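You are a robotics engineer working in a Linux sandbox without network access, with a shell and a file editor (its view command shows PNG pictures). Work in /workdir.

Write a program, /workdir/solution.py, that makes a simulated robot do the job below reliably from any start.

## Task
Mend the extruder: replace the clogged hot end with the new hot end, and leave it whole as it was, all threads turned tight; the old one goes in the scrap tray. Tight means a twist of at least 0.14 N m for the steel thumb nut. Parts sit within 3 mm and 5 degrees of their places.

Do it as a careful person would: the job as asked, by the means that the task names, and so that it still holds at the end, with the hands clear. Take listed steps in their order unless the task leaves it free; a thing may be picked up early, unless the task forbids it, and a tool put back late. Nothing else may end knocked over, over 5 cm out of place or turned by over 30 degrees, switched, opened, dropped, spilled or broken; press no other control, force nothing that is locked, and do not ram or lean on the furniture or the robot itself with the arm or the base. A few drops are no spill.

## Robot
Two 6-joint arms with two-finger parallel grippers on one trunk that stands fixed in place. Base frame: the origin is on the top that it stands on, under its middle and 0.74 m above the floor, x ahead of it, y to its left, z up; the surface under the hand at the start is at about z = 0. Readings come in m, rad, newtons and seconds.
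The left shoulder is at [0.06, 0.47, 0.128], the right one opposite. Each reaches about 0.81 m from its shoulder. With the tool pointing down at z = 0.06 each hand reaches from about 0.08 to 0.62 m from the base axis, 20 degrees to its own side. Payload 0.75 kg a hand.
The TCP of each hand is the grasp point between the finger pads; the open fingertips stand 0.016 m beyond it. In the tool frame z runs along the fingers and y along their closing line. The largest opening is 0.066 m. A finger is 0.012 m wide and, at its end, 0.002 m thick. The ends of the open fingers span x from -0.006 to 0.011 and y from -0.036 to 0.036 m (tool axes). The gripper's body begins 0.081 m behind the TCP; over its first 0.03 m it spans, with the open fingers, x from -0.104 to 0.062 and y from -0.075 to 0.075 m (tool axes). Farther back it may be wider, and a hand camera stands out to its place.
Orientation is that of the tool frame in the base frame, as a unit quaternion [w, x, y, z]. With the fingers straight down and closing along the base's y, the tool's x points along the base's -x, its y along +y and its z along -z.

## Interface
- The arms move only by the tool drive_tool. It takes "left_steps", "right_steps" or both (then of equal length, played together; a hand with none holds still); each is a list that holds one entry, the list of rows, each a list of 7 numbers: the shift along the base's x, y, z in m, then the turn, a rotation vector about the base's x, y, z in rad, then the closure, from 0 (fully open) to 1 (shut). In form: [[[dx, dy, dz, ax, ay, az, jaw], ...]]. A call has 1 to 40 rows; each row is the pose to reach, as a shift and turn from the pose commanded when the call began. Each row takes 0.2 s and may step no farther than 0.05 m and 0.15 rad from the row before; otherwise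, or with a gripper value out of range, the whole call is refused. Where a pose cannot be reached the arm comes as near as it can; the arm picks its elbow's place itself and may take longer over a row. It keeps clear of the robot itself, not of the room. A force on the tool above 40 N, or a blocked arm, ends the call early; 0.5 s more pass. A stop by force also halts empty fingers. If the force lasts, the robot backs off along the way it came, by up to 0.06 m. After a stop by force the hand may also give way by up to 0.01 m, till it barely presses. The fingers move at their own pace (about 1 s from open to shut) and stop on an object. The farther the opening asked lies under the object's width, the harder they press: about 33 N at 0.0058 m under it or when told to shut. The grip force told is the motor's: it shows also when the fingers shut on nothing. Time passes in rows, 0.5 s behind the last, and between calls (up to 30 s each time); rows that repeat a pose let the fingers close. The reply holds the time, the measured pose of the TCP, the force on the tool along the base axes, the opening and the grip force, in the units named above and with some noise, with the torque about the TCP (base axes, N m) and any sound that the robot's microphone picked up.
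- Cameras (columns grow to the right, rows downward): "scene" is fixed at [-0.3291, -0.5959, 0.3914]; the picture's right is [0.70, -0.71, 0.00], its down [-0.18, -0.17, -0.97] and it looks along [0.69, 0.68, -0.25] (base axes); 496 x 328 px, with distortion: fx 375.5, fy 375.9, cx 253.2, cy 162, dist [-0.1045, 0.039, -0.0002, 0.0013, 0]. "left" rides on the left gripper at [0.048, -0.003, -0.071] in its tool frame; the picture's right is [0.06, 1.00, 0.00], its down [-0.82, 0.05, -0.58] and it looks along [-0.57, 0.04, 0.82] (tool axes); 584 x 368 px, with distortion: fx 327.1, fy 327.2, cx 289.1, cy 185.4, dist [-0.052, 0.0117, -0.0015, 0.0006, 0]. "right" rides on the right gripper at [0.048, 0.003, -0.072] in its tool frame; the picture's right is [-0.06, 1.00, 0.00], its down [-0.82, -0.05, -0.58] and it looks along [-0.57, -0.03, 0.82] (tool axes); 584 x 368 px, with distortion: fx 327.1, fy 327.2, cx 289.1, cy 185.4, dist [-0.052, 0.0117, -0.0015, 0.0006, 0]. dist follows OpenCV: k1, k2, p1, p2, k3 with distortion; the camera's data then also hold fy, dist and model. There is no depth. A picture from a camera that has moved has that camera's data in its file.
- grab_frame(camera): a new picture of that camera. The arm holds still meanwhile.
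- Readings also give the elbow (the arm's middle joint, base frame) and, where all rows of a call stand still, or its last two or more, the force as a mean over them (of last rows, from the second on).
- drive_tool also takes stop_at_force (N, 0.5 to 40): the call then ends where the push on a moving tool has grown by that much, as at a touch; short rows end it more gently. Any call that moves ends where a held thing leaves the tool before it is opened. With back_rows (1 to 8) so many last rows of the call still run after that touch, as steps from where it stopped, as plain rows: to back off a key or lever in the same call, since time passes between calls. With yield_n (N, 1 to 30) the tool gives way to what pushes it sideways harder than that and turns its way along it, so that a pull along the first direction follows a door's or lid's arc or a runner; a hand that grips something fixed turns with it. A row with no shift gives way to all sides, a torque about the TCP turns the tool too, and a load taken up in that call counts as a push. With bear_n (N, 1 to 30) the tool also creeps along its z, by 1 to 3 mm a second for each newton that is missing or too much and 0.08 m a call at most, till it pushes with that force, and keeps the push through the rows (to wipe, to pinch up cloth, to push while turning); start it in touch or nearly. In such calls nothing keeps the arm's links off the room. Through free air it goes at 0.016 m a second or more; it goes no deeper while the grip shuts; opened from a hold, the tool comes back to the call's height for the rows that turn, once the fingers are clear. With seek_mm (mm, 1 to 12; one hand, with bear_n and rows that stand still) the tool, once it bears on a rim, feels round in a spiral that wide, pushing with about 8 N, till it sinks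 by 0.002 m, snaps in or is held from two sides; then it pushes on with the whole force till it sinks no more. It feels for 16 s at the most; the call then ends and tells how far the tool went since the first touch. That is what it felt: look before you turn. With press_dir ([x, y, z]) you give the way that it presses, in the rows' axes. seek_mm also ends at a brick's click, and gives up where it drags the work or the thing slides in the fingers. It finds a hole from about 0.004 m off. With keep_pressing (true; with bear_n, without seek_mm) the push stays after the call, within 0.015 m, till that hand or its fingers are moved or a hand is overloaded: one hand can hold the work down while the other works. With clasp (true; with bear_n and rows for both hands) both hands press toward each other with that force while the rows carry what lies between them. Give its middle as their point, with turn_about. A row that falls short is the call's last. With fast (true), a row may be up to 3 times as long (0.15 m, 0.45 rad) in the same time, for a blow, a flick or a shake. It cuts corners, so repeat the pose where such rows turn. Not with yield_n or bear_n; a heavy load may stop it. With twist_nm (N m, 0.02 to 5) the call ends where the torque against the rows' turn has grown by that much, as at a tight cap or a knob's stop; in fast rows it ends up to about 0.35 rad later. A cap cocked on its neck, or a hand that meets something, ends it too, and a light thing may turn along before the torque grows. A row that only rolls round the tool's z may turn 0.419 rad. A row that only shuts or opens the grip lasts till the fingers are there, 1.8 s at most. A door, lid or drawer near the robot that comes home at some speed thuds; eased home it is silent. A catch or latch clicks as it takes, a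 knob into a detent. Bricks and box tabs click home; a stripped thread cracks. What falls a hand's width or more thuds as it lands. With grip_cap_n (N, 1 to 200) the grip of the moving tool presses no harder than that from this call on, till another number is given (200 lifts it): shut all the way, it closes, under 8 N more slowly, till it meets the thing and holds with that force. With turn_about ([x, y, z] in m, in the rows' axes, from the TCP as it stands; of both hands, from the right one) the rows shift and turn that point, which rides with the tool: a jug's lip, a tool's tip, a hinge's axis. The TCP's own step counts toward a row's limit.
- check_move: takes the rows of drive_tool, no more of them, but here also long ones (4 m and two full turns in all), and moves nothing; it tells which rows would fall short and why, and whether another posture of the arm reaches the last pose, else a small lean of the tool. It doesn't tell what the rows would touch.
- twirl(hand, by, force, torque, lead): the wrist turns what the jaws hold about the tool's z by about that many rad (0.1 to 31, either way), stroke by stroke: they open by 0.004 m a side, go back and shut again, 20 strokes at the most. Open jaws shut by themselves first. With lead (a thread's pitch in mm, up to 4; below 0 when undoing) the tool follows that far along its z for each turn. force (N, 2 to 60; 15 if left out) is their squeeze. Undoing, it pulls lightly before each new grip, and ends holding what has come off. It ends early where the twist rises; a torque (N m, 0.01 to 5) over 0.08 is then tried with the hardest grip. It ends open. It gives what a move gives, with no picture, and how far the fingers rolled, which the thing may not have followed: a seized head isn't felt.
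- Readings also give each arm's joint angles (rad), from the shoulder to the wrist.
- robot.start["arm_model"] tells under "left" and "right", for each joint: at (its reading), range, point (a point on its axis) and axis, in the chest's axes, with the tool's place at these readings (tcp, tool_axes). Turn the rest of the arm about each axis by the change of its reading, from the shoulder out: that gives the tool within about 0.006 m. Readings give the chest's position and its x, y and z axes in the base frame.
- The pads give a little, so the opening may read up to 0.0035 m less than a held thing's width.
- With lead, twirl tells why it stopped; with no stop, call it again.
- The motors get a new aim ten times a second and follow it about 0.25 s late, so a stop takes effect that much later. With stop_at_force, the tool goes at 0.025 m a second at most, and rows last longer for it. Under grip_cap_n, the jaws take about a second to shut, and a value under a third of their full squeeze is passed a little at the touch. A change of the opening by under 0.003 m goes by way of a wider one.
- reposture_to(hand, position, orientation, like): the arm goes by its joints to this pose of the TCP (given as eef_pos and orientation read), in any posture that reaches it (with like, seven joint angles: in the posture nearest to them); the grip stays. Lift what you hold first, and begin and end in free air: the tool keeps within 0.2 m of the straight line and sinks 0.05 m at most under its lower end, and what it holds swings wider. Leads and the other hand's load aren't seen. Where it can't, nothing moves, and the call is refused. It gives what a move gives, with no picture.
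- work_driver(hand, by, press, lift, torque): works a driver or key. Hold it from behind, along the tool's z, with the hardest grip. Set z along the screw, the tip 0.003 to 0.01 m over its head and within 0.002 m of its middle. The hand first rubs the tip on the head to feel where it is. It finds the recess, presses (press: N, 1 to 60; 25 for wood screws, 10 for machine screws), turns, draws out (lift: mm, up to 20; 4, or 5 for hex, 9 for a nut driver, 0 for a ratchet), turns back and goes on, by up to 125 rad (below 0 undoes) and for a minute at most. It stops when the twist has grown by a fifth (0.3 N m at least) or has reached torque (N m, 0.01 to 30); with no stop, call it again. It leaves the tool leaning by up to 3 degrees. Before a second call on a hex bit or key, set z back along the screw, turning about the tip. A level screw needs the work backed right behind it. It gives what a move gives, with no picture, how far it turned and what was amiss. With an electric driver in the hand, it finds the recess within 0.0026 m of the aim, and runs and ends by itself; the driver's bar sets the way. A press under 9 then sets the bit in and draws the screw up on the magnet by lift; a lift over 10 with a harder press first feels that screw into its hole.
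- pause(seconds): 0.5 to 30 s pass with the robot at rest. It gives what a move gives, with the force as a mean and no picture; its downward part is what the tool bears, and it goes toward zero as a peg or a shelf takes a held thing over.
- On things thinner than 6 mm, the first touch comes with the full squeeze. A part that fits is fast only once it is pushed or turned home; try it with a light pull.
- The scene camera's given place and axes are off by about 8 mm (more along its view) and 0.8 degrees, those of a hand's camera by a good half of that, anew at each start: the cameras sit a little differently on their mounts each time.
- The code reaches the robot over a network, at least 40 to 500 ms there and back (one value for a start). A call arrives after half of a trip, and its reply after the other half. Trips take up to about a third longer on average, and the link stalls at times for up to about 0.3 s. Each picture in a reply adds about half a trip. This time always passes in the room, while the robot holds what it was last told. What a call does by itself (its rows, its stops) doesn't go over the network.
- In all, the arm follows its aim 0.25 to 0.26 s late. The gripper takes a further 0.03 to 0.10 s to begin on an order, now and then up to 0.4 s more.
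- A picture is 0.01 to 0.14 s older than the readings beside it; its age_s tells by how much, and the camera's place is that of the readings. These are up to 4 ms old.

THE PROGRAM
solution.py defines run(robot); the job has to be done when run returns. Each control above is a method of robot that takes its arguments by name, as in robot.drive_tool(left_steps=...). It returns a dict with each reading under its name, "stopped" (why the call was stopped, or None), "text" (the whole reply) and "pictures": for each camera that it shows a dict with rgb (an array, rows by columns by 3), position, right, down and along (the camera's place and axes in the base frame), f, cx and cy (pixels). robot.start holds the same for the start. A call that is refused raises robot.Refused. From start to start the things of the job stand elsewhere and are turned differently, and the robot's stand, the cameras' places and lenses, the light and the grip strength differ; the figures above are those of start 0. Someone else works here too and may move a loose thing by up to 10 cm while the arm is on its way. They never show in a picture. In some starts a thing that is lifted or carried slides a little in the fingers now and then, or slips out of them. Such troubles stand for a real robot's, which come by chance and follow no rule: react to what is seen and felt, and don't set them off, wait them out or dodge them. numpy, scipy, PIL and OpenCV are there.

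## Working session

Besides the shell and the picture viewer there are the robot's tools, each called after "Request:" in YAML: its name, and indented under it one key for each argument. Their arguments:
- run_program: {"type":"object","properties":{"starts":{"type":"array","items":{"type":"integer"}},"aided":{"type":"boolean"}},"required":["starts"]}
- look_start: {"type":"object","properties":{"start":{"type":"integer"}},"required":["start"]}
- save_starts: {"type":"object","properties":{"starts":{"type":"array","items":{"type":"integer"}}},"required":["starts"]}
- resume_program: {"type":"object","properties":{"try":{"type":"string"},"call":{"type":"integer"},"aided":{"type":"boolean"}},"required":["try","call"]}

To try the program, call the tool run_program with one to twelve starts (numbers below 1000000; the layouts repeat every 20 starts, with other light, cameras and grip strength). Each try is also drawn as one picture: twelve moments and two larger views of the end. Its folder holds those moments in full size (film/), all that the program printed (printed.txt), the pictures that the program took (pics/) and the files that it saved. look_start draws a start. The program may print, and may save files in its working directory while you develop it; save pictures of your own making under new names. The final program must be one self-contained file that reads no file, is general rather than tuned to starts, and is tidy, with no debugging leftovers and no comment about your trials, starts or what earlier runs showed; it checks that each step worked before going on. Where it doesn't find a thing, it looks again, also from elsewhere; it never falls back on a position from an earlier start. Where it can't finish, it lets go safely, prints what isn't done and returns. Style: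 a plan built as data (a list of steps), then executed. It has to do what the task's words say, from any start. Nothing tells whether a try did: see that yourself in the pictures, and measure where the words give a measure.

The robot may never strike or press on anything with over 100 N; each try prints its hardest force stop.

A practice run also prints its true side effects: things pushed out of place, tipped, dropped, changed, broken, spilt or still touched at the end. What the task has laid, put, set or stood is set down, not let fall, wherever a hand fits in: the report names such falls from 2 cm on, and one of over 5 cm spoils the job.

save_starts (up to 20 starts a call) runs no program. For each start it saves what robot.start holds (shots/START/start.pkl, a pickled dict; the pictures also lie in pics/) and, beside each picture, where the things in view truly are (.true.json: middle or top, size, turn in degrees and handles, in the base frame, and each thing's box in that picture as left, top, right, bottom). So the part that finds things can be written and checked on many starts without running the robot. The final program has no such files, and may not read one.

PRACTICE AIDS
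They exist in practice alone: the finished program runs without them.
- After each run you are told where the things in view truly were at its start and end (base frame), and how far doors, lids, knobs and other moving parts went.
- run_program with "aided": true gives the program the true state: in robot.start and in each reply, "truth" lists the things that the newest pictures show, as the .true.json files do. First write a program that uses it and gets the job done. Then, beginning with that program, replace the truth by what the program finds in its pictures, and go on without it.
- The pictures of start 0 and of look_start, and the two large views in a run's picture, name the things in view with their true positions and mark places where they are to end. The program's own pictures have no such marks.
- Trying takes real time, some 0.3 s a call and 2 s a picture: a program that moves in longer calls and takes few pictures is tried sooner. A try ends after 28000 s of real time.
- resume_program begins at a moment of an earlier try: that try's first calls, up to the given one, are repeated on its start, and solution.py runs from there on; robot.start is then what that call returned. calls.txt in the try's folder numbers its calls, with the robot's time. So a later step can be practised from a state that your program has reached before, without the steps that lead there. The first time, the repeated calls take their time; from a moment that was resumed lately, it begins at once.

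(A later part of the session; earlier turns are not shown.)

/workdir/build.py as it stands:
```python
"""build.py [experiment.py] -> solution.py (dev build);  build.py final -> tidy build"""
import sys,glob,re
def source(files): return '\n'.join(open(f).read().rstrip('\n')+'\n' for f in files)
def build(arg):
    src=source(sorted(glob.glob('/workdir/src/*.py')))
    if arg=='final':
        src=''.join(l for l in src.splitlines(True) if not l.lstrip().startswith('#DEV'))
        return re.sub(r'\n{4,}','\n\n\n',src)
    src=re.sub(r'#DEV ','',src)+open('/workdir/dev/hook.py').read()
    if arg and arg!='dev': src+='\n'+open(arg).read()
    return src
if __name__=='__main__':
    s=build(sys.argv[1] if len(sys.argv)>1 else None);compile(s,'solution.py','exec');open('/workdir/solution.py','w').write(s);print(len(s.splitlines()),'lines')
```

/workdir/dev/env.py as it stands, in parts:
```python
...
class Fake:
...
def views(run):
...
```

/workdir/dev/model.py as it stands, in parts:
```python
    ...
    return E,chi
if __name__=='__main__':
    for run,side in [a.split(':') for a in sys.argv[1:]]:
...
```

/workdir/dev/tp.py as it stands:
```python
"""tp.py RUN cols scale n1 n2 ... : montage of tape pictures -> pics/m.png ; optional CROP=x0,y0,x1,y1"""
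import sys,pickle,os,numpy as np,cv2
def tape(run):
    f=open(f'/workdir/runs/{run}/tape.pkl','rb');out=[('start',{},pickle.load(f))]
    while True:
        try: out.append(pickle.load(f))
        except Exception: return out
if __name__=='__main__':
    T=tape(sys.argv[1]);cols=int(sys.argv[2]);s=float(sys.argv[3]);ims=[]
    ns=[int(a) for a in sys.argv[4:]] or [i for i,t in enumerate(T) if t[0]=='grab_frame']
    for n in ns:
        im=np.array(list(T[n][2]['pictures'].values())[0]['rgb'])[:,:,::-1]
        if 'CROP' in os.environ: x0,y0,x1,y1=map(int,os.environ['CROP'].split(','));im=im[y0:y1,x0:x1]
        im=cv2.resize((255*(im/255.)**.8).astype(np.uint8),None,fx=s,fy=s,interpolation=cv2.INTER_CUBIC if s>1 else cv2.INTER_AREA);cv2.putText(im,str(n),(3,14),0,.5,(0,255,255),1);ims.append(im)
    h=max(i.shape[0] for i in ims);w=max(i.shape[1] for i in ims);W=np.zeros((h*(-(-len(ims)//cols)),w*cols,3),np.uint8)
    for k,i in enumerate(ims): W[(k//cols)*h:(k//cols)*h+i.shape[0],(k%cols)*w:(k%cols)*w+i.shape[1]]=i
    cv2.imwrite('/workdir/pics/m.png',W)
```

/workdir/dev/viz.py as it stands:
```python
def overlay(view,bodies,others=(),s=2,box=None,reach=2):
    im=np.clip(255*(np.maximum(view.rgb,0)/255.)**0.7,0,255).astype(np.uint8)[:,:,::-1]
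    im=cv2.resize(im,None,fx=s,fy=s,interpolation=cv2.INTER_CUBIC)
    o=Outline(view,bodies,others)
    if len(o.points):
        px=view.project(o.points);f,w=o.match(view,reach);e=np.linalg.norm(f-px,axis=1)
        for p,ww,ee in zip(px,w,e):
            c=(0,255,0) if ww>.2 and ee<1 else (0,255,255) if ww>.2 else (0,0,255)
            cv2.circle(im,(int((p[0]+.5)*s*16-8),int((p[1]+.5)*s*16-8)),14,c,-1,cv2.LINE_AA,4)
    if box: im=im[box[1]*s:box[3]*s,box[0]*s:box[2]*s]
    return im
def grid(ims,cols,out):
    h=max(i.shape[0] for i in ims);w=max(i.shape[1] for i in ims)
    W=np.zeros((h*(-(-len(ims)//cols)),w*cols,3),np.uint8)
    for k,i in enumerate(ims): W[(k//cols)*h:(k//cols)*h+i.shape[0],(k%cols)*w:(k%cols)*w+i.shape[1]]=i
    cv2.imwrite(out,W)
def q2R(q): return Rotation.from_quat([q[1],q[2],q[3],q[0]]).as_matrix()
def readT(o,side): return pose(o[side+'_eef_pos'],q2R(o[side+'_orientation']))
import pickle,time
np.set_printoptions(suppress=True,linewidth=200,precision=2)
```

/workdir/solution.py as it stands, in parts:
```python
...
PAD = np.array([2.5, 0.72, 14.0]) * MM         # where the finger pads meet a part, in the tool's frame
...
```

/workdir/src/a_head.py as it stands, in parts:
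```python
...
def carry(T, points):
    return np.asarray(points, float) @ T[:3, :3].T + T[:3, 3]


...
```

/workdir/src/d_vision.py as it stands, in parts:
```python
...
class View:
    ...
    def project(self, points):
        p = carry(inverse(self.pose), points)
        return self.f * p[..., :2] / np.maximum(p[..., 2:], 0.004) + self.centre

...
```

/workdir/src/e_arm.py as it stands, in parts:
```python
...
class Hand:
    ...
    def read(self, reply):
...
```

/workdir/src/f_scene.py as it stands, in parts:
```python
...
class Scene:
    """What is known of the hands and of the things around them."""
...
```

```bash
cd /workdir && sed -n '550,640p;712,812p' runs/018_start12/log.txt | cut -c1-190
```

```text
best grip clogged hot end -4.85 left [-20.51   3.56  97.14 150.9  -19.87  81.93] 18
travel left [-56.97  13.33 121.65] (23, np.float64(0.136))
 #280 626s drive l 40  F [0.3, 4.4, 0.2] Tz 0.09 w 0.0659 0.0  
 #281 628s drive l 9  F [0.0, -3.0, -0.9] Tz 0.16 w 0.0659 0.1  
 #282 pic left
stand left [-1.77 -1.89 -0.49  0.29 -0.35  0.09] sd [0.08 0.15 0.1  0.14 0.11 0.13] 0.89 382
match clogged hot end 282 [-0.08 -0.08 -1.15  0.71  1.8  -0.06] sd [0.93 0.47 0.93 0.89 1.07 3.39] share 1.00 46 alike 0.99
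 #283 631s drive l 2  F [-0.2, -1.7, -1.4] Tz 0.0 w 0.0299 0.1  
   settle [-0.25 -3.71  7.11 -0.48  0.83  0.11]
 #284 632s drive l 5  F [0.5, -0.1, -0.1] Tz -0.09 w 0.0299 0.0  
   settle [ 0.74  0.04 -0.98  0.22 -0.05  0.06]
 #285 634s drive l 4  F [-0.1, -1.1, -1.2] Tz -0.02 w 0.0299 0.1  
   creep [-0.27  0.19  0.49 -0.05  0.1  -0.08]
 #286 635s drive l 4  F [0.7, -0.6, -1.2] Tz -0.05 w 0.0299 0.0  
   creep [ 0.08  0.3   0.47  0.15  0.06 -0.14]
 #287 636s drive l 4  F [0.5, -0.1, -1.4] Tz -0.11 w 0.0299 0.1  
   creep [-0.48 -0.19  0.55  0.    0.08 -0.26]
 #288 638s drive l 4  F [-0.1, -0.4, -1.0] Tz -0.11 w 0.0299 0.0  
   creep [ 0.08  0.15  0.69 -0.21  0.01 -0.  ]
 #289 639s drive l 4  F [0.7, 1.7, -2.5] Tz -0.06 w 0.0299 0.0  
   creep [-0.26 -0.46  1.67 -0.42  0.03 -0.02]
 #290 641s drive l 4  F [0.2, 1.5, -1.8] Tz -0.09 w 0.0299 0.5  
   creep [-0.31 -0.54  1.54 -0.37  0.01 -0.04]
   settle [ 2.85 -1.43 -0.72 -0.37  0.01 -0.04]
 #291 642s drive l 4  F [0.5, 0.0, -1.7] Tz -0.05 w 0.0302 0.0  
   settle [-1.79 -1.29  1.34 -0.35  0.11 -0.31]
 #292 643s drive l 4  F [-0.1, 2.0, -0.7] Tz -0.11 w 0.0302 0.7  
   settle [-0.81 -0.77 -0.82  0.37 -0.62 -0.29]
 #293 645s drive l 4  F [-0.3, 1.8, -0.5] Tz 0.08 w 0.0302 0.5  
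   settle [-0.79 -0.85 -0.72  0.26 -0.76 -0.34]
 #294 646s drive l 4  F [0.0, 0.1, 0.2] Tz 0.14 w 0.0306 1.9  
   settle [-2.22 -0.52  0.05  0.5  -1.04 -0.34]
 #295 648s drive l 4  F [-0.2, 2.3, -0.4] Tz -0.07 w 0.0302 0.9  
   settle [-0.73 -0.77  0.95  0.4  -1.77 -0.22]
 #296 649s drive l 2  F [-0.5, 1.4, 0.6] Tz 0.21 w 0.0263 33.3  
TROUBLE scrap the fingers haven't got the clogged hot end
 #297 650s drive l 1  F [-0.3, 0.3, 1.7] Tz 0.09 w 0.0263 33.1  
 #298 651s drive l 2  F [0.6, 2.7, -0.6] Tz 0.01 w 0.0335 0.2  
 #299 654s drive l 9  F [-0.6, -1.8, 0.4] Tz 0.12 w 0.0335 0.1  
travel left [ 33.58 263.34 133.88] (18, np.float64(0.149))
 #300 662s drive l 34  F [2.3, -1.7, -1.8] Tz 0.06 w 0.0335 0.0  
 #301 663s drive l 2  F [3.6, -2.2, -0.6] Tz 0.01 w 0.0659 0.1  
 #302 pic left
stand left [ 0.82 -0.94  0.48 -0.09 -0.43  0.18] sd [1.44 2.05 1.17 0.62 0.76 0.81] 0.72 63
match tray 302 [-1.82  0.23 -0.5  -1.37 -0.54  0.72] sd [1.04 0.36 0.89 0.65 0.52 0.67] share 0.42 84 alike 0.85
guess tray 302 0.61 [-29.22 215.2    0.     0.     0.    75.  ]
match tray 302 [ -6.62 -16.55  -1.09  -0.08  -0.98   1.48] sd [2.07 0.54 1.69 1.06 0.6  0.92] share 0.41 82 alike 0.80
guess tray 302 0.58 [ -29.22  215.2     0.     -0.     -0.   -135.  ]
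match tray 302 [ 0.77 -7.52  0.64  0.    0.84 12.88] sd [2.56 3.94 1.7  2.55 1.89 2.61] share 0.09 16 alike 0.74
travel left [-126.69  198.12  133.88] (32, np.float64(0.134))
 #303 673s drive l 35  F [0.6, 1.5, -0.1] Tz 0.03 w 0.0659 0.0  
 #304 pic left
stand left [ 1.29  1.17 -1.09 -0.16 -0.17  0.21] sd [2.13 1.62 2.41 0.77 0.86 0.64] 0.97 122
match tray 304 [-0.03  0.4   0.64 -0.36  1.01 -0.76] sd [0.42 0.19 0.47 0.32 0.41 0.3 ] share 0.57 116 alike 0.90
best grip clogged hot end -4.85 left [-19.41   3.03  96.34 152.53 -20.33  79.58] 20
travel left [-55.06  12.53 122.1 ] (24, np.float64(0.141))
 #305 687s drive l 40  F [-0.1, 5.8, 1.0] Tz 0.21 w 0.0659 0.1  
 #306 690s drive l 11  F [-1.2, -1.6, -1.5] Tz 0.03 w 0.0659 0.1  
 #307 pic left
stand left [-0.9  -0.84  0.19  0.35 -0.26 -0.08] sd [0.07 0.15 0.1  0.15 0.11 0.13] 0.9 370
match clogged hot end 307 [-0.63 -0.49 -0.52 -0.01  0.54  0.04] sd [0.89 0.44 0.88 0.92 1.02 3.26] share 1.00 44 alike 0.98
 #308 692s drive l 2  F [-0.2, -1.3, -1.9] Tz 0.05 w 0.0299 0.1  
   settle [ 0.39 -1.78  7.51 -0.91 -0.12  0.2 ]
 #309 693s drive l 4  F [-0.8, -1.8, -0.5] Tz 0.1 w 0.0299 0.0  
   settle [-0.16  0.13 -1.76  0.19 -0.12 -0.35]
 #310 694s drive l 4  F [-0.5, -1.0, -0.9] Tz 0.18 w 0.0299 0.0  
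   creep [-0.41  0.13  2.06 -0.27 -0.14  0.  ]
 #311 696s drive l 4  F [-0.3, -1.0, 0.5] Tz -0.1 w 0.0299 0.0  
   creep [-0.23  0.58  1.24 -0.02 -0.19  0.03]
 #312 697s drive l 4  F [0.5, 0.2, -0.9] Tz -0.04 w 0.0299 0.0  
   creep [-0.16  0.52  0.83  0.17 -0.23 -0.11]
 #313 699s drive l 4  F [0.2, -0.4, 0.9] Tz -0.1 w 0.0299 0.1  
   creep [-0.77 -0.33 -0.39  0.21 -0.25 -0.18]
 #314 700s drive l 4  F [0.5, -0.3, -0.5] Tz -0.05 w 0.0299 0.1  
   creep [-0.4   0.22  2.05  0.05 -0.11  0.13]
 #315 701s drive l 4  F [-0.3, -3.0, -0.1] Tz 0.12 w 0.0299 0.1  
   creep [-0.42  0.27  0.91 -0.31 -0.01  0.63]
   settle [ 2.78 -0.47 -1.38 -0.31 -0.01  0.63]
 #316 703s drive l 4  F [-0.2, -1.4, 0.7] Tz 0.11 w 0.0299 0.0  
   settle [-0.97  1.02 -1.45 -0.31  0.4   0.48]
 #317 704s drive l 4  F [0.5, -1.2, 4.0] Tz 0.04 w 0.0299 0.0  
   settle [-0.87  0.92 -1.34 -0.27  0.34  0.36]
 #318 706s drive l 4  F [-1.6, -1.8, 4.1] Tz 0.03 w 0.0299 0.2  
   settle [-0.3  -0.47 -1.11 -0.24 -0.07  0.01]
 #319 707s drive l 4  F [0.5, -1.5, 4.0] Tz -0.14 w 0.0299 0.0  
   settle [ 0.14  0.91 -0.95 -0.15 -0.17  0.33]
 #320 708s drive l 4  F [0.7, -4.1, 5.5] Tz 0.09 w 0.0299 0.1  
   settle [-0.17 -0.34 -1.12 -0.29 -0.16  0.12]
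 #321 710s drive l 2  F [0.1, 0.3, 6.1] Tz 0.14 w 0.0104 32.8  
 #322 711s drive l 4  F [2.2, -2.2, -1.9] Tz -0.14 w 0.0104 33.1  
   creep [ 0.28 -1.37  7.11  0.26 -0.99 -0.85]
best grip new hot end -2.85 left [-106.63  -26.57   26.82  132.92   85.87   -8.02] 2
travel left [-111.9   -10.32   68.45] (15, np.float64(0.152))
 #351 767s drive l 18  F [-0.4, 0.5, -0.8] Tz 0.06 w 0.0659 0.1  
 #352 pic left
match new hot end 352 [ 2.82 -0.98  0.23 -0.86  0.37 -0.7 ] sd [0.27 1.4  1.16 1.27 2.3  0.6 ] share 0.31 39 alike 0.72
guess new hot end 352 0.56 [-105.44  -36.78   13.96  -73.85  -56.67  -84.21]
match new hot end 352 [-1.04 -3.65  0.49 -0.54  0.36 -5.44] sd [0.25 0.86 0.72 1.19 2.65 0.58] share 0.50 64 alike 0.70
best grip new hot end -2.6 left [-103.08  -26.46   26.86  132.72   85.2    -9.27] 3
travel left [-107.9    -9.54   68.28] (5, np.float64(0.086))
 #353 772s drive l 8  F [0.2, 1.7, -1.8] Tz -0.02 w 0.0659 0.0  
 #354 pic left
match new hot end 354 [-0.25  0.05  0.25 -0.36  0.06 -0.2 ] sd [0.25 0.87 0.77 1.01 2.26 0.55] share 0.46 53 alike 0.73
 #355 774s drive l 2  F [0.1, 0.8, -0.6] Tz -0.04 w 0.0299 0.1  
   settle [-1.    0.01 -0.12 -0.29  0.23 -0.6 ]
 #356 775s drive l 4  F [-0.3, 1.2, -1.3] Tz -0.06 w 0.0299 0.0  
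   creep [ 0.69  0.52  0.35  0.12 -0.11  0.32]
 #357 777s drive l 4  F [-0.2, 0.7, -1.6] Tz -0.01 w 0.0299 0.0  
   creep [ 1.    0.03  0.27  0.13 -0.15  0.21]
 #358 778s drive l 4  F [0.1, 1.7, -2.0] Tz 0.01 w 0.0299 0.0  
   creep [ 0.5  -0.16  1.1  -0.01 -0.15  0.09]
 #359 780s drive l 4  F [0.4, -1.0, -1.0] Tz 0.02 w 0.0299 0.0  
   creep [ 0.87 -0.62  1.82 -0.2  -0.27  0.14]
 #360 781s drive l 4  F [1.4, -0.1, -1.3] Tz 0.04 w 0.0299 0.1  
   creep [ 0.43 -0.07  1.06  0.27 -0.15 -0.03]
 #361 782s drive l 4  F [-0.4, 0.7, -2.4] Tz 0.02 w 0.0299 0.0  
   creep [ 0.57 -0.35  1.49  0.21 -0.11 -0.15]
   settle [ 1.   -1.84 -2.19  0.21 -0.11 -0.15]
 #362 784s drive l 4  F [0.1, -0.2, 0.2] Tz -0.05 w 0.0299 0.0  
   settle [ 0.85 -0.46  1.63 -0.17 -0.09  0.29]
 #363 785s drive l 4  F [-1.0, 1.6, -1.1] Tz 0.02 w 0.0299 0.0  
   settle [ 0.11  0.57 -0.46  0.31 -0.01 -0.07]
 #364 787s drive l 2  F [0.0, -0.6, 0.4] Tz -0.04 w 0.0104 33.3  
 #365 788s drive l 4  F [-0.1, 2.7, -1.3] Tz 0.02 w 0.0104 32.9  
   creep [ 0.14 -0.89 -0.17 -0.16  0.07  0.27]
 #366 790s drive l 4  F [0.5, -3.0, -1.7] Tz 0.05 w 0.0104 33.0  
   creep [ 0.28  0.6   0.57  0.01 -0.01  0.15]
 #367 791s drive l 4  F [0.4, -2.3, -1.9] Tz 0.01 w 0.0104 32.7  
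   creep [ 0.11  0.92  0.79 -0.16  0.01  0.24]
 #368 792s drive l 4  F [1.2, -5.7, -0.4] Tz 0.03 w 0.0104 33.0  
 #369 pic left
match new hot end 369 [-0.98 -0.03 -0.56 -0.06  0.38 -0.1 ] sd [1.1  0.7  1.72 1.94 1.51 1.73] share 0.08 5 alike 0.58
match new hot end 369 [-0.23  0.05 -0.15 -0.03  0.04 -0.12] sd [1.07 0.92 1.67 1.96 1.34 1.52] share 0.03 2 alike 0.56
match new hot end 369 [-0.11  0.08 -0.09  0.01 -0.06  0.01] sd [1.06 0.56 1.71 1.91 1.75 1.8 ] share 0.09 5 alike 0.55
match new hot end 369 [-5.55 -0.3  -2.83 -0.07  6.46 -0.04] sd [1.59 0.56 2.7  1.95 1.24 1.92] share 0.25 14 alike 0.63
match new hot end 369 [-6.48 -0.37 -3.58 -0.06  5.08 -0.04] sd [2.05 0.53 4.21 1.98 4.8  1.85] share 0.25 18 alike 0.51
match new hot end 369 [-5.29 -0.39 -2.77 -0.14 -5.92 -0.11] sd [1.39 0.46 2.4  1.91 1.1  1.83] share 0.30 17 alike 0.63
match new hot end 369 [-0.06  0.   -0.03  0.   -0.03 -0.  ] sd [2.57 0.98 4.54 2.   8.81 1.99] share 0.00 0 alike 0.38
match new hot end 369 [-3.23 -0.22 -1.39 -0.11  1.7  -0.03] sd [1.89 0.49 3.2  1.95 9.66 1.99] share 0.31 11 alike 0.59
travel left [-21.24   4.   172.62] (23, np.float64(0.199))
 #370 803s drive l 37  F [0.4, -1.8, 0.0] Tz -0.14 w 0.0104 32.8  
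 #371 pic left
stand left [-0.77  1.65 -0.11  0.03 -0.08 -0.04] sd [0.68 0.63 2.92 1.16 0.96 0.92] 0.42 26
match new hot end 371 [-1.35  0.03 -1.01 -0.01 -1.47  0.01] sd [1.05 0.63 1.69 1.94 1.26 1.75] share 0.09 6 alike 0.66
match new hot end 371 [-0.32  0.2  -0.21 -0.16  0.1  -0.61] sd [1.04 0.86 1.67 1.93 1.18 1.21] share 0.11 8 alike 0.62
match new hot end 371 [-0.13  0.07 -0.08  0.03  0.01  0.02] sd [1.06 0.52 1.72 1.92 2.05 1.83] share 0.12 7 alike 0.62
match new hot end 371 [-4.35  0.08 -2.53 -0.1   2.5  -0.22] sd [2.59 0.41 3.79 1.94 1.6  1.79] share 0.12 7 alike 0.68
match new hot end 371 [-4.21  0.13 -1.31  0.15 13.27  0.31] sd [2.27 0.55 3.58 1.92 2.24 1.56] share 0.06 4 alike 0.66
match new hot end 371 [-4.72 -0.4  -3.28 -0.16 -9.04 -0.14] sd [2.35 0.38 3.73 1.94 1.5  1.88] share 0.16 9 alike 0.70
match new hot end 371 [-7.41  0.17 -3.08  0.02  3.73 -0.09] sd [1.59 0.43 2.97 2.   3.05 1.72] share 0.11 9 alike 0.66
match new hot end 371 [-1.94 -0.16 -1.16 -0.08  1.2  -0.03] sd [2.66 0.41 4.21 1.94 9.38 1.99] share 0.08 4 alike 0.63
   settle [  2.07   2.5  -10.35   0.37  -0.53   0.26]
 #372 806s drive l 5  F [0.0, -0.5, -0.4] Tz -0.11 w 0.0104 32.6  
   settle [-0.43 -0.75 -1.27  0.09  0.09 -0.03]
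travel left [119.05 113.52  45.72] (29, np.float64(0.221))
 #373 816s drive l 40  F [1.0, -1.1, 2.5] Tz -0.09 w 0.0104 32.9  
 #374 817s drive l 5  F [2.2, -0.8, -1.6] Tz 0.03 w 0.0104 33.1  
 #375 pic left
match new hot end 375 [ 0.11 -0.01  0.01 -0.08 -0.47 -0.16] sd [1.04 0.82 1.74 1.95 1.71 1.8 ] share 0.03 2 alike 0.60
match new hot end 375 [-0.3   0.01 -0.19  0.02  0.06  0.08] sd [1.02 0.8  1.66 1.94 1.47 1.09] share 0.09 6 alike 0.59
match new hot end 375 [-0.29 -0.02 -0.22  0.01 -0.55  0.03] sd [1.1  0.75 1.75 1.96 2.48 1.94] share 0.05 3 alike 0.59
match new hot end 375 [-5.92 -0.55 -1.87 -0.25  3.95 -0.3 ] sd [2.35 0.27 3.84 1.8  1.87 1.31] share 0.18 10 alike 0.74
match new hot end 375 [-6.34 -0.6  -3.83 -0.2   7.64 -0.29] sd [1.84 0.32 3.92 1.97 3.5  1.83] share 0.42 28 alike 0.61
match new hot end 375 [-5.34 -0.19 -2.72 -0.08 -5.97 -0.04] sd [1.49 0.38 2.55 1.94 0.89 1.9 ] share 0.28 16 alike 0.72
match new hot end 375 [ 0.12 -0.    0.06  0.   -0.17 -0.  ] sd [2.48 0.99 4.61 2.   9.3  1.99] share 0.00 0 alike 0.41
match new hot end 375 [-2.74 -0.25 -0.65 -0.13  1.36 -0.04] sd [2.03 0.38 3.08 1.94 9.65 1.99] share 0.28 10 alike 0.73
   settle [ 0.94 -4.56 -6.95 -1.2  -0.67 -0.22]
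 #376 820s drive l 5  F [-0.4, -0.9, -2.5] Tz 0.0 w 0.0104 33.2  
   settle [ 1.92 -0.12  0.33 -0.09 -0.13  0.02]
 #377 822s drive l 4  F [-3.2, 2.5, -1.2] Tz 0.05 w 0.0104 33.4  
   creep [ 0.9  -0.37 -1.06  0.05 -0.07  0.08]
 #378 823s drive l 4  F [0.0, 0.6, 0.1] Tz 0.04 w 0.0104 32.9  
   creep [-0.42  0.47 -2.21  0.25  0.3  -0.16]
 #379 825s drive l 4  F [-1.6, 1.5, 0.9] Tz -0.03 w 0.0104 32.9  
   creep [-1.03  0.83 -4.13  0.46  0.51 -0.38]
 #380 826s drive l 4  F [-1.0, 1.4, 2.8] Tz 0.0 w 0.0104 32.8  
   creep [-2.03 -0.37 -4.88  0.43  0.34 -0.44]
set down new hot end height -4.2
 #381 827s drive l 1  F [0.9, -1.3, -1.4] Tz -0.06 w 0.0104 33.2  
 #382 828s drive l 2  F [0.6, -0.4, -1.6] Tz -0.02 w 0.0302 0.1  
 #383 830s drive l 9  F [-0.9, 0.6, -0.9] Tz 0.0 w 0.0302 0.0  
 #384 832s drive l 2  F [-4.2, 3.0, -1.9] Tz 0.01 w 0.0659 0.1  
 #385 pic left
match new hot end 385 [-2.06 -3.48  0.8   0.57 -0.    0.85] sd [1.1  1.85 1.8  2.28 2.49 2.72] share 0.02 2 alike 0.28
guess new hot end 385 0.61 [104.72  84.14  13.96 -53.39 -69.58 -60.88]
match new hot end 385 [ 2.81 -1.7   0.92 -1.1  -0.04 -6.31] sd [0.2  0.91 0.73 0.72 2.73 0.54] share 0.65 68 alike 0.79
TROUBLE put_on the new hot end doesn't lie right in the fingers
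 #386 834s drive l 1  F [-1.1, 0.8, -0.8] Tz 0.04 w 0.0659 0.1  
off seat new hot end [119.7   82.94 -65.5  -56.29  -8.58   0.  ]
best grip new hot end -4.86 left [106.64  98.45  27.43 102.99 120.01 -24.54] 12
travel left [103.73 118.37  67.67] (2, np.float64(0.068))
 #387 838s drive l 5  F [-0.4, -0.8, -1.5] Tz 0.06 w 0.0659 0.1  
```

```bash
cd /workdir && python dev/tp.py 018_start12 3 0.9 282 352 354 369 371 385 && sed -n '812,838p' runs/018_start12/log.txt | cut -c1-190; tail -30 runs/018_start12/printed.txt | cut -c1-220
```

```text
 #387 838s drive l 5  F [-0.4, -0.8, -1.5] Tz 0.06 w 0.0659 0.1  
 #388 pic left
match new hot end 388 [ 0.28  0.97  0.04  0.13  0.01 -0.1 ] sd [0.22 0.73 0.56 0.55 2.31 0.48] share 0.61 76 alike 0.84
 #389 840s drive l 2  F [-0.3, 0.1, -1.2] Tz 0.06 w 0.0299 0.0  
   settle [ 0.33  1.84 -0.91 -0.01  0.05  0.03]
 #390 841s drive l 4  F [0.7, -1.2, -1.1] Tz 0.05 w 0.0299 0.0  
   settle [ 0.03  0.7  -0.3  -0.29  0.32  0.22]
 #391 842s drive l 4  F [1.9, -1.5, -0.6] Tz -0.1 w 0.0299 0.1  
   creep [ 0.7  -0.25  1.45 -0.29 -0.2   0.07]
 #392 844s drive l 4  F [0.5, -0.7, -0.8] Tz 0.07 w 0.0299 0.0  
   creep [ 0.36 -0.31  0.86 -0.23 -0.12  0.07]
 #393 845s drive l 4  F [-1.1, 0.4, -1.1] Tz 0.02 w 0.0299 0.0  
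   creep [ 0.68 -1.17  1.1  -0.43 -0.31 -0.19]
 #394 847s drive l 4  F [0.1, 0.1, -1.3] Tz 0.1 w 0.0299 0.1  
   creep [ 0.01 -0.82  0.47 -0.25  0.1  -0.27]
 #395 848s drive l 4  F [-0.4, 0.9, -0.4] Tz 0.09 w 0.0299 0.1  
   creep [ 0.67 -0.52  1.   -0.32  0.02 -0.15]
 #396 849s drive l 4  F [-2.0, 1.0, -1.4] Tz 0.14 w 0.0299 0.1  
   creep [ 1.65 -0.71  1.64 -0.47 -0.01 -0.12]
   settle [ 1.9  -2.59 -1.91 -0.47 -0.01 -0.12]
 #397 851s drive l 4  F [-0.2, -1.0, -1.8] Tz 0.04 w 0.0299 0.1  
   settle [ 1.07 -0.07  1.7  -0.19 -0.23  0.08]
 #398 852s drive l 4  F [-0.3, -0.6, -0.1] Tz -0.02 w 0.0299 0.1  
   settle [-0.09 -0.29 -0.07 -0.22  0.27  0.14]
 #399 853s drive l 2  F [-0.9, -0.1, -0.3] Tz 0.1 w 0.0266 32.8  
TROUBLE put_on the fingers haven't got the new hot end
 #400 854s drive l 1  F [-0.8, 0.6, -0.6] Tz 0.08 w 0.0266 32.3  
trouble 296 scrap the fingers haven't got the clogged hot end
trouble 385 put_on the new hot end doesn't lie right in the fingers
trouble 399 put_on the fingers haven't got the new hot end
trouble 418 put_on the fingers haven't got the new hot end
trouble 436 put_on the fingers haven't got the new hot end
Stopped, because the fingers haven't got the new hot end. Not done: put in the new hot end; put on the clamp plate; put on the motor unit; screw on the right nut; screw on the left nut; take the hands away.
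```

View /workdir/pics/m.png

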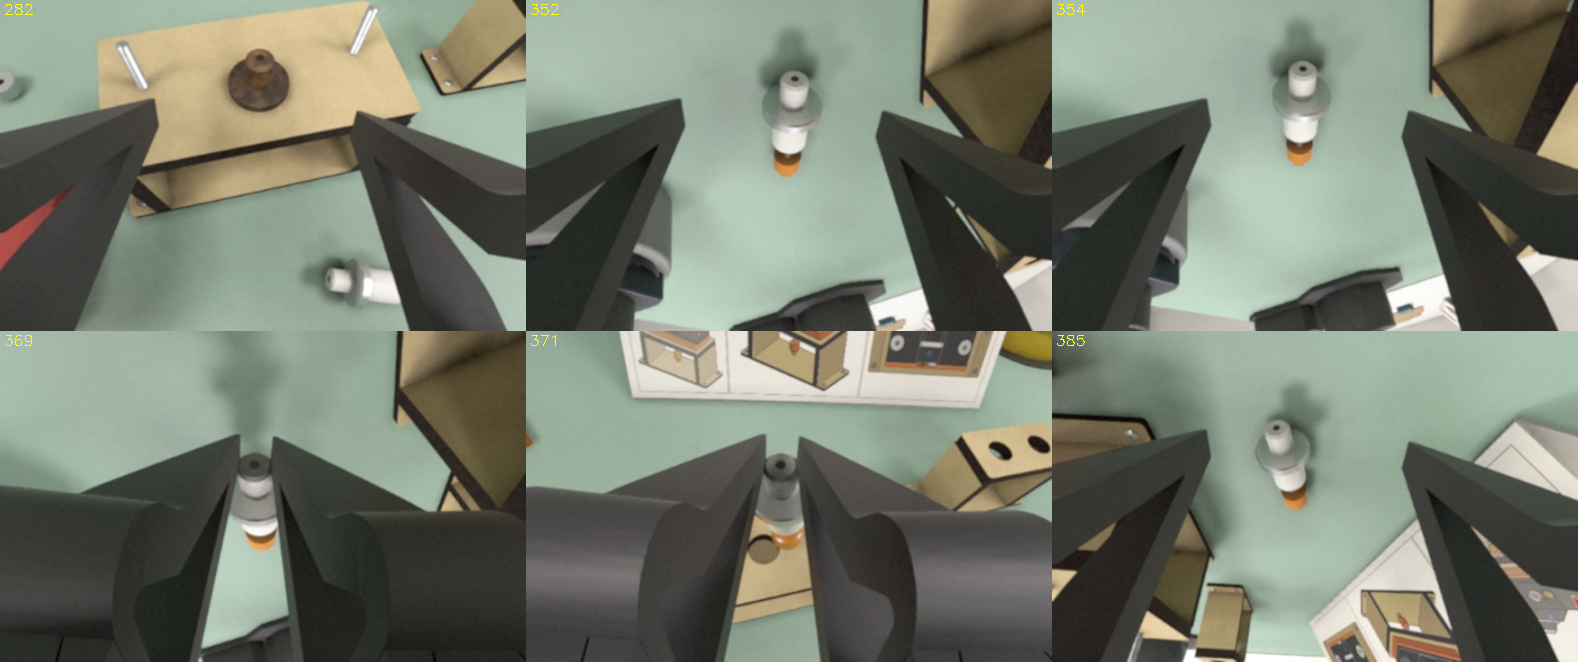

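```bash
cd /workdir && cat dev/inhand.py; grep -n "match new hot end" runs/018_start4/log.txt runs/018_start10/log.txt runs/015_start*/log.txt runs/016_start*/log.txt runs/017_start*/log.txt | awk '{print $1,$5}' | sed 's/:[0-9]*:match//' | uniq -c | awk '$1>=3{print $2,$3}' | tr '\n' ';'
```

```text
exec(open('/workdir/dev/env.py').read())
ims=[]
for run,n,name,tilt in [('017_start10',n,'new hot end',1) for n in (381,384,422,425,461,504)]+[('015_start0',379,'new hot end',0),('014_start0',274,'clogged hot end',1),('014_start0',282,'clogged hot end',1)]:
    get,ns=views(run);v=get(n);sc=Scene(Fake(tape(run)[0][2]));p=sc.parts[name];h=v.hand=sc.hands[0]
    p.holder,p.grip,p.found=h,p.grips[tilt],True;p.pose=inverse(p.grip.pose);look_in_hand(sc,p,v)
    ims.append(overlay(v,[(p.in_hand,v.tool@p.pose)],[(fingers(v.opening,margin=1.5),v.tool)],s=2,box=(265,120,345,290)))
grid(ims,9,'pics/m.png')
runs/018_start4/log.txt 345;runs/018_start4/log.txt 347;runs/018_start4/log.txt 373;runs/018_start4/log.txt 375;runs/018_start4/log.txt 403;runs/018_start4/log.txt 405;runs/018_start4/log.txt 431;runs/018_start4/log.txt 433;runs/018_start4/log.txt 445;runs/018_start4/log.txt 449;runs/018_start4/log.txt 453;runs/018_start4/log.txt 472;runs/018_start4/log.txt 474;runs/018_start4/log.txt 502;runs/018_start4/log.txt 505;runs/018_start4/log.txt 510;runs/018_start10/log.txt 345;runs/018_start10/log.txt 347;runs/018_start10/log.txt 378;runs/018_start10/log.txt 381;runs/018_start10/log.txt 383;runs/018_start10/log.txt 404;
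```

```bash
cd /workdir && grep -n "=====\|TROUBLE\|best grip\|in hand\|set down\|enter\|lowered" runs/018_start4/log.txt | sed -n '/put in the new/,/put on the clamp/p' | cut -c1-150;  grep -n "=====\|TROUBLE\|best grip\|in hand\|set down\|enter\|lowered" runs/018_start10/log.txt | sed -n '/put in the new/,/put on the clamp/p' | cut -c1-150
cat > dev/inhand.py <<'E'
exec(open('/workdir/dev/env.py').read())
CASES=[('017_start10',n,1) for n in (381,384,422,425,461,504)]+[('015_start0',379,0)]+[('018_start12',n,1) for n in (369,371,375)]+[('018_start4',n,1) for n in (345,347,373,375,403,405,431,433,472,474,502,505,510)]+[('018_start10',n,1) for n in (345,347,378,381,383)]
cache={}
def load(run,n):
    if run not in cache: cache[run]=(views(run)[0],tape(run))
    get,T=cache[run];v=get(n);sc=Scene(Fake(T[0][2]));v.hand=sc.hands[list(T[n][2]['pictures'])[0]=='left'];return sc,v
if __name__=='__main__':
    ims=[]
    for run,n,tilt in CASES:
        sc,v=load(run,n);c=v.project(carry(v.tool,PAD)).astype(int)
        im=np.clip(255*(np.maximum(v.rgb,0)/255.)**0.7,0,255).astype(np.uint8)[c[1]-35:c[1]+115,c[0]-40:c[0]+40,::-1]
        im=cv2.resize(im,None,fx=2,fy=2,interpolation=cv2.INTER_CUBIC);cv2.putText(im,run[-2:]+':%d'%n,(2,12),0,.4,(0,255,255));ims.append(im)
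    grid(ims,10,'pics/m.png')
E
OMP_NUM_THREADS=1 python dev/inhand.py
```

```text
668:===== put in the new hot end 325
670:best grip new hot end -2.75 left [-120.84   15.14   23.51   41.84  174.79   -0.16] 29
675:best grip new hot end -2.75 left [-113.28   16.95   23.92   41.16  173.94   -0.66] 32
713:in hand new hot end [-0.45  0.1   0.29  0.14 -0.45 -0.62]
714:best grip new hot end -1.65 right [-104.06    8.04   26.99 -136.61   70.59   20.37] 2
715:best grip new hot end -2.46 left [-105.24   72.7    26.62  136.61   70.59  -20.37] 2
716:best grip new hot end -3.91 left [-120.72   75.62   27.18  113.14  113.14  -25.6 ] 7
717:best grip new hot end -4.1 left [-138.44   70.49   27.18   78.48  135.93  -17.76] 4
718:best grip new hot end -2.28 left [-149.79   59.7    26.99   33.46  153.15  -28.33] 3
719:best grip new hot end -2.43 right [-124.06    8.04   26.99 -136.61   70.59   20.37] 3
720:best grip new hot end -2.7 left [-110.87   60.93   26.62  153.55   33.55  -29.17] 3
721:best grip new hot end -3.59 left [-122.81   71.21   27.18  142.21   82.1   -32.18] 1
722:best grip new hot end -3.88 left [-140.72   75.62   27.18  113.14  113.14  -25.6 ] 7
729:in hand new hot end [-0.48 -0.08  0.15  0.08 -0.74 -0.42]
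739:set down new hot end height 0.3
746:best grip new hot end -2.85 left [-133.89   48.97   24.14  -88.74  155.71   -0.21] 25
782:in hand new hot end [-0.64 -0.03 -0.57 -0.33 -0.34 -0.72]
783:best grip new hot end -1.65 right [-104.06    8.04   26.99 -136.61   70.59   20.37] 2
784:best grip new hot end -2.46 left [-105.24   72.7    26.62  136.61   70.59  -20.37] 2
785:best grip new hot end -3.91 left [-120.72   75.62   27.18  113.14  113.14  -25.6 ] 7
786:best grip new hot end -4.1 left [-138.44   70.49   27.18   78.48  135.93  -17.76] 4
787:best grip new hot end -2.28 left [-149.79   59.7    26.99   33.46  153.15  -28.33] 3
788:best grip new hot end -2.43 right [-124.06    8.04   26.99 -136.61   70.59   20.37] 3
789:best grip new hot end -2.7 left [-110.87   60.93   26.62  153.55   33.55  -29.17] 3
790:best grip new hot end -3.59 left [-122.81   71.21   27.18  142.21   82.1   -32.18] 1
791:best grip new hot end -3.88 left [-140.72   75.62   27.18  113.14  113.14  -25.6 ] 7
792:best grip new hot end -3.82 left [-158.44   70.49   27.18   78.48  135.93  -17.76] 3
793:best grip new hot end 0.7 left [-170.01   62.69   25.79   21.8   146.88  -47.85] 1
794:best grip new hot end -1.88 right [-104.06  -11.96   26.99 -136.61   70.59   20.37] 1
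801:in hand new hot end [-0.68 -0.11 -0.72 -0.39 -0.76 -0.61]
811:set down new hot end height 0.6
818:best grip new hot end -2.86 left [-133.66   47.76   24.61  -89.25  156.03   -0.23] 26
858:in hand new hot end [-0.59 -0.13 -0.55  0.01 -1.01 -0.57]
859:best grip new hot end -1.65 right [-104.06    8.04   26.99 -136.61   70.59   20.37] 2
860:best grip new hot end -2.46 left [-105.24   72.7    26.62  136.61   70.59  -20.37] 2
861:best grip new hot end -3.91 left [-120.72   75.62   27.18  113.14  113.14  -25.6 ] 7
862:best grip new hot end -4.1 left [-138.44   70.49   27.18   78.48  135.93  -17.76] 4
863:best grip new hot end -2.28 left [-149.79   59.7    26.99   33.46  153.15  -28.33] 3
864:best grip new hot end -2.43 right [-124.06    8.04   26.99 -136.61   70.59   20.37] 3
865:best grip new hot end -2.7 left [-110.87   60.93   26.62  153.55   33.55  -29.17] 3
866:best grip new hot end -3.59 left [-122.81   71.21   27.18  142.21   82.1   -32.18] 1
867:best grip new hot end -3.88 left [-140.72   75.62   27.18  113.14  113.14  -25.6 ] 7
874:in hand new hot end [-0.66 -0.08 -0.68 -0.   -1.65 -0.63]
884:set down new hot end height 1.0
891:best grip new hot end -2.86 left [-133.83   48.77   24.62  -89.18  156.12   -0.39] 26
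927:in hand new hot end [ 0.15  0.1  -0.05 -0.4   0.64 -0.39]
928:best grip new hot end -1.65 right [-104.06    8.04   26.99 -136.61   70.59   20.37] 2
929:best grip new hot end -2.46 left [-105.24   72.7    26.62  136.61   70.59  -20.37] 2
930:best grip new hot end -3.91 left [-120.72   75.62   27.18  113.14  113.14  -25.6 ] 7
931:best grip new hot end -4.1 left [-138.44   70.49   27.18   78.48  135.93  -17.76] 4
932:best grip new hot end -2.28 left [-149.79   59.7    26.99   33.46  153.15  -28.33] 3
933:best grip new hot end -2.43 right [-124.06    8.04   26.99 -136.61   70.59   20.37] 3
934:best grip new hot end -2.7 left [-110.87   60.93   26.62  153.55   33.55  -29.17] 3
935:best grip new hot end -3.59 left [-122.81   71.21   27.18  142.21   82.1   -32.18] 1
936:best grip new hot end -3.88 left [-140.72   75.62   27.18  113.14  113.14  -25.6 ] 7
937:best grip new hot end -3.82 left [-158.44   70.49   27.18   78.48  135.93  -17.76] 3
938:best grip new hot end 0.7 left [-170.01   62.69   25.79   21.8   146.88  -47.85] 1
939:best grip new hot end -1.88 right [-104.06  -11.96   26.99 -136.61   70.59   20.37] 1
946:in hand new hot end [ 0.08 -0.2  -0.25 -0.51  0.2  -0.06]
956:set down new hot end height 1.2
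963:TROUBLE put_on no hand can get at the new hot end
966:best grip new hot end -3.68 left [-123.08   71.18   28.19  142.35   81.43  -32.22] 1
980:best grip new hot end -3.55 left [-124.67   70.42   27.48  142.39   80.87  -32.85] 1
994:best grip new hot end -3.45 left [-124.89   70.12   26.9   142.12   80.85  -33.1 ] 1
1008:best grip new hot end -2.8 left [-135.35   49.11   23.31   88.72 -156.22    0.66] 23
1044:in hand new hot end [-0.15 -0.19  0.09 -0.03 -0.12 -0.33]
1045:best grip new hot end -1.65 right [-104.06    8.04   26.99 -136.61   70.59   20.37] 2
1046:best grip new hot end -2.46 left [-105.24   72.7    26.62  136.61   70.59  -20.37] 2
1047:best grip new hot end -3.91 left [-120.72   75.62   27.18  113.14  113.14  -25.6 ] 7
1048:best grip new hot end -4.1 left [-138.44   70.49   27.18   78.48  135.93  -17.76] 4
1049:best grip new hot end -2.28 left [-149.79   59.7    26.99   33.46  153.15  -28.33] 3
1050:best grip new hot end -2.43 right [-124.06    8.04   26.99 -136.61   70.59   20.37] 3
1051:best grip new hot end -2.7 left [-110.87   60.93   26.62  153.55   33.55  -29.17] 3
1052:best grip new hot end -3.59 left [-122.81   71.21   27.18  142.21   82.1   -32.18] 1
1053:best grip new hot end -3.89 left [-140.72   75.62   27.18  113.14  113.14  -25.6 ] 7
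1054:best grip new hot end -3.82 left [-158.44   70.49   27.18   78.48  135.93  -17.76] 3
1055:best grip new hot end 0.69 left [-170.01   62.69   25.79   21.8   146.88  -47.85] 1
1056:best grip new hot end -1.89 right [-104.06  -11.96   26.99 -136.61   70.59   20.37] 1
1063:in hand new hot end [-0.19 -0.19 -0.   -0.05 -0.4  -0.28]
1073:set down new hot end height 0.5
1080:best grip new hot end -3.52 left [-124.23   69.84   27.44  141.76   81.14  -32.8 ] 1
1120:in hand new hot end [-0.06 -0.24  0.33  0.03  0.39  0.18]
1129:in hand new hot end [-0.03 -0.19  0.31 -0.06  0.35 -0.05]
1144:in hand new hot end [ 0.03 -0.14  0.23 -0.09  0.31 -0.2 ]
1167:enter new hot end (0, 0) [ 0.45 -1.   51.36  0.85  0.31 -0.  ]
1194:lowered (0, 0) [ 1.94 -0.5   0.56 -0.63 -0.7   0.  ]
1203:===== put on the clamp plate 539
652:===== put in the new hot end 322
654:best grip new hot end -2.08 right [-112.71  -26.03   23.64   35.09  175.86   -0.05] 23
701:in hand new hot end [-0.38 -0.02 -0.72  0.31  0.03  0.31]
702:best grip new hot end -4.87 right [-115.62 -200.72   27.18    0.    154.5     0.  ] 9
703:best grip new hot end -4.45 right [-110.49 -218.44   27.18  -40.15  149.83    9.08] 8
704:best grip new hot end -3.21 right [ -97.19 -231.21   27.18  -78.48  135.93   17.76] 8
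705:best grip new hot end -3.34 right [ -79.28 -235.62   27.18 -113.14  113.14   25.6 ] 3
706:best grip new hot end -2.24 right [ -64.06 -231.96   26.99 -136.61   70.59   20.37] 1
707:best grip new hot end -3.99 right [ -80.72 -164.38   27.18  113.14  113.14  -25.6 ] 10
708:best grip new hot end -4.41 right [ -98.44 -169.51   27.18   78.48  135.93  -17.76] 8
709:best grip new hot end -4.79 right [-111.21 -182.81   27.18   40.15  149.83   -9.08] 13
716:in hand new hot end [-0.46 -0.01 -0.89  0.31 -0.61  0.38]
726:set down new hot end height -0.1
733:best grip new hot end -2.14 right [ -63.28 -227.78   26.56 -136.82   69.5    19.65] 1
783:in hand new hot end [ 0.65  0.69 -1.15 -0.93  1.25 -0.1 ]
792:in hand new hot end [ 0.37  0.13 -0.66 -0.71  0.51  0.4 ]
801:in hand new hot end [-0.07 -0.   -0.09 -0.61  0.42  0.61]
810:enter new hot end (0, 0) [ 0.21  1.17 49.49 -1.2   0.08  0.  ]
835:lowered (0, 0) [ 1.21 -0.16  0.92  0.77 -0.68  0.  ]
859:===== put on the clamp plate 409
```

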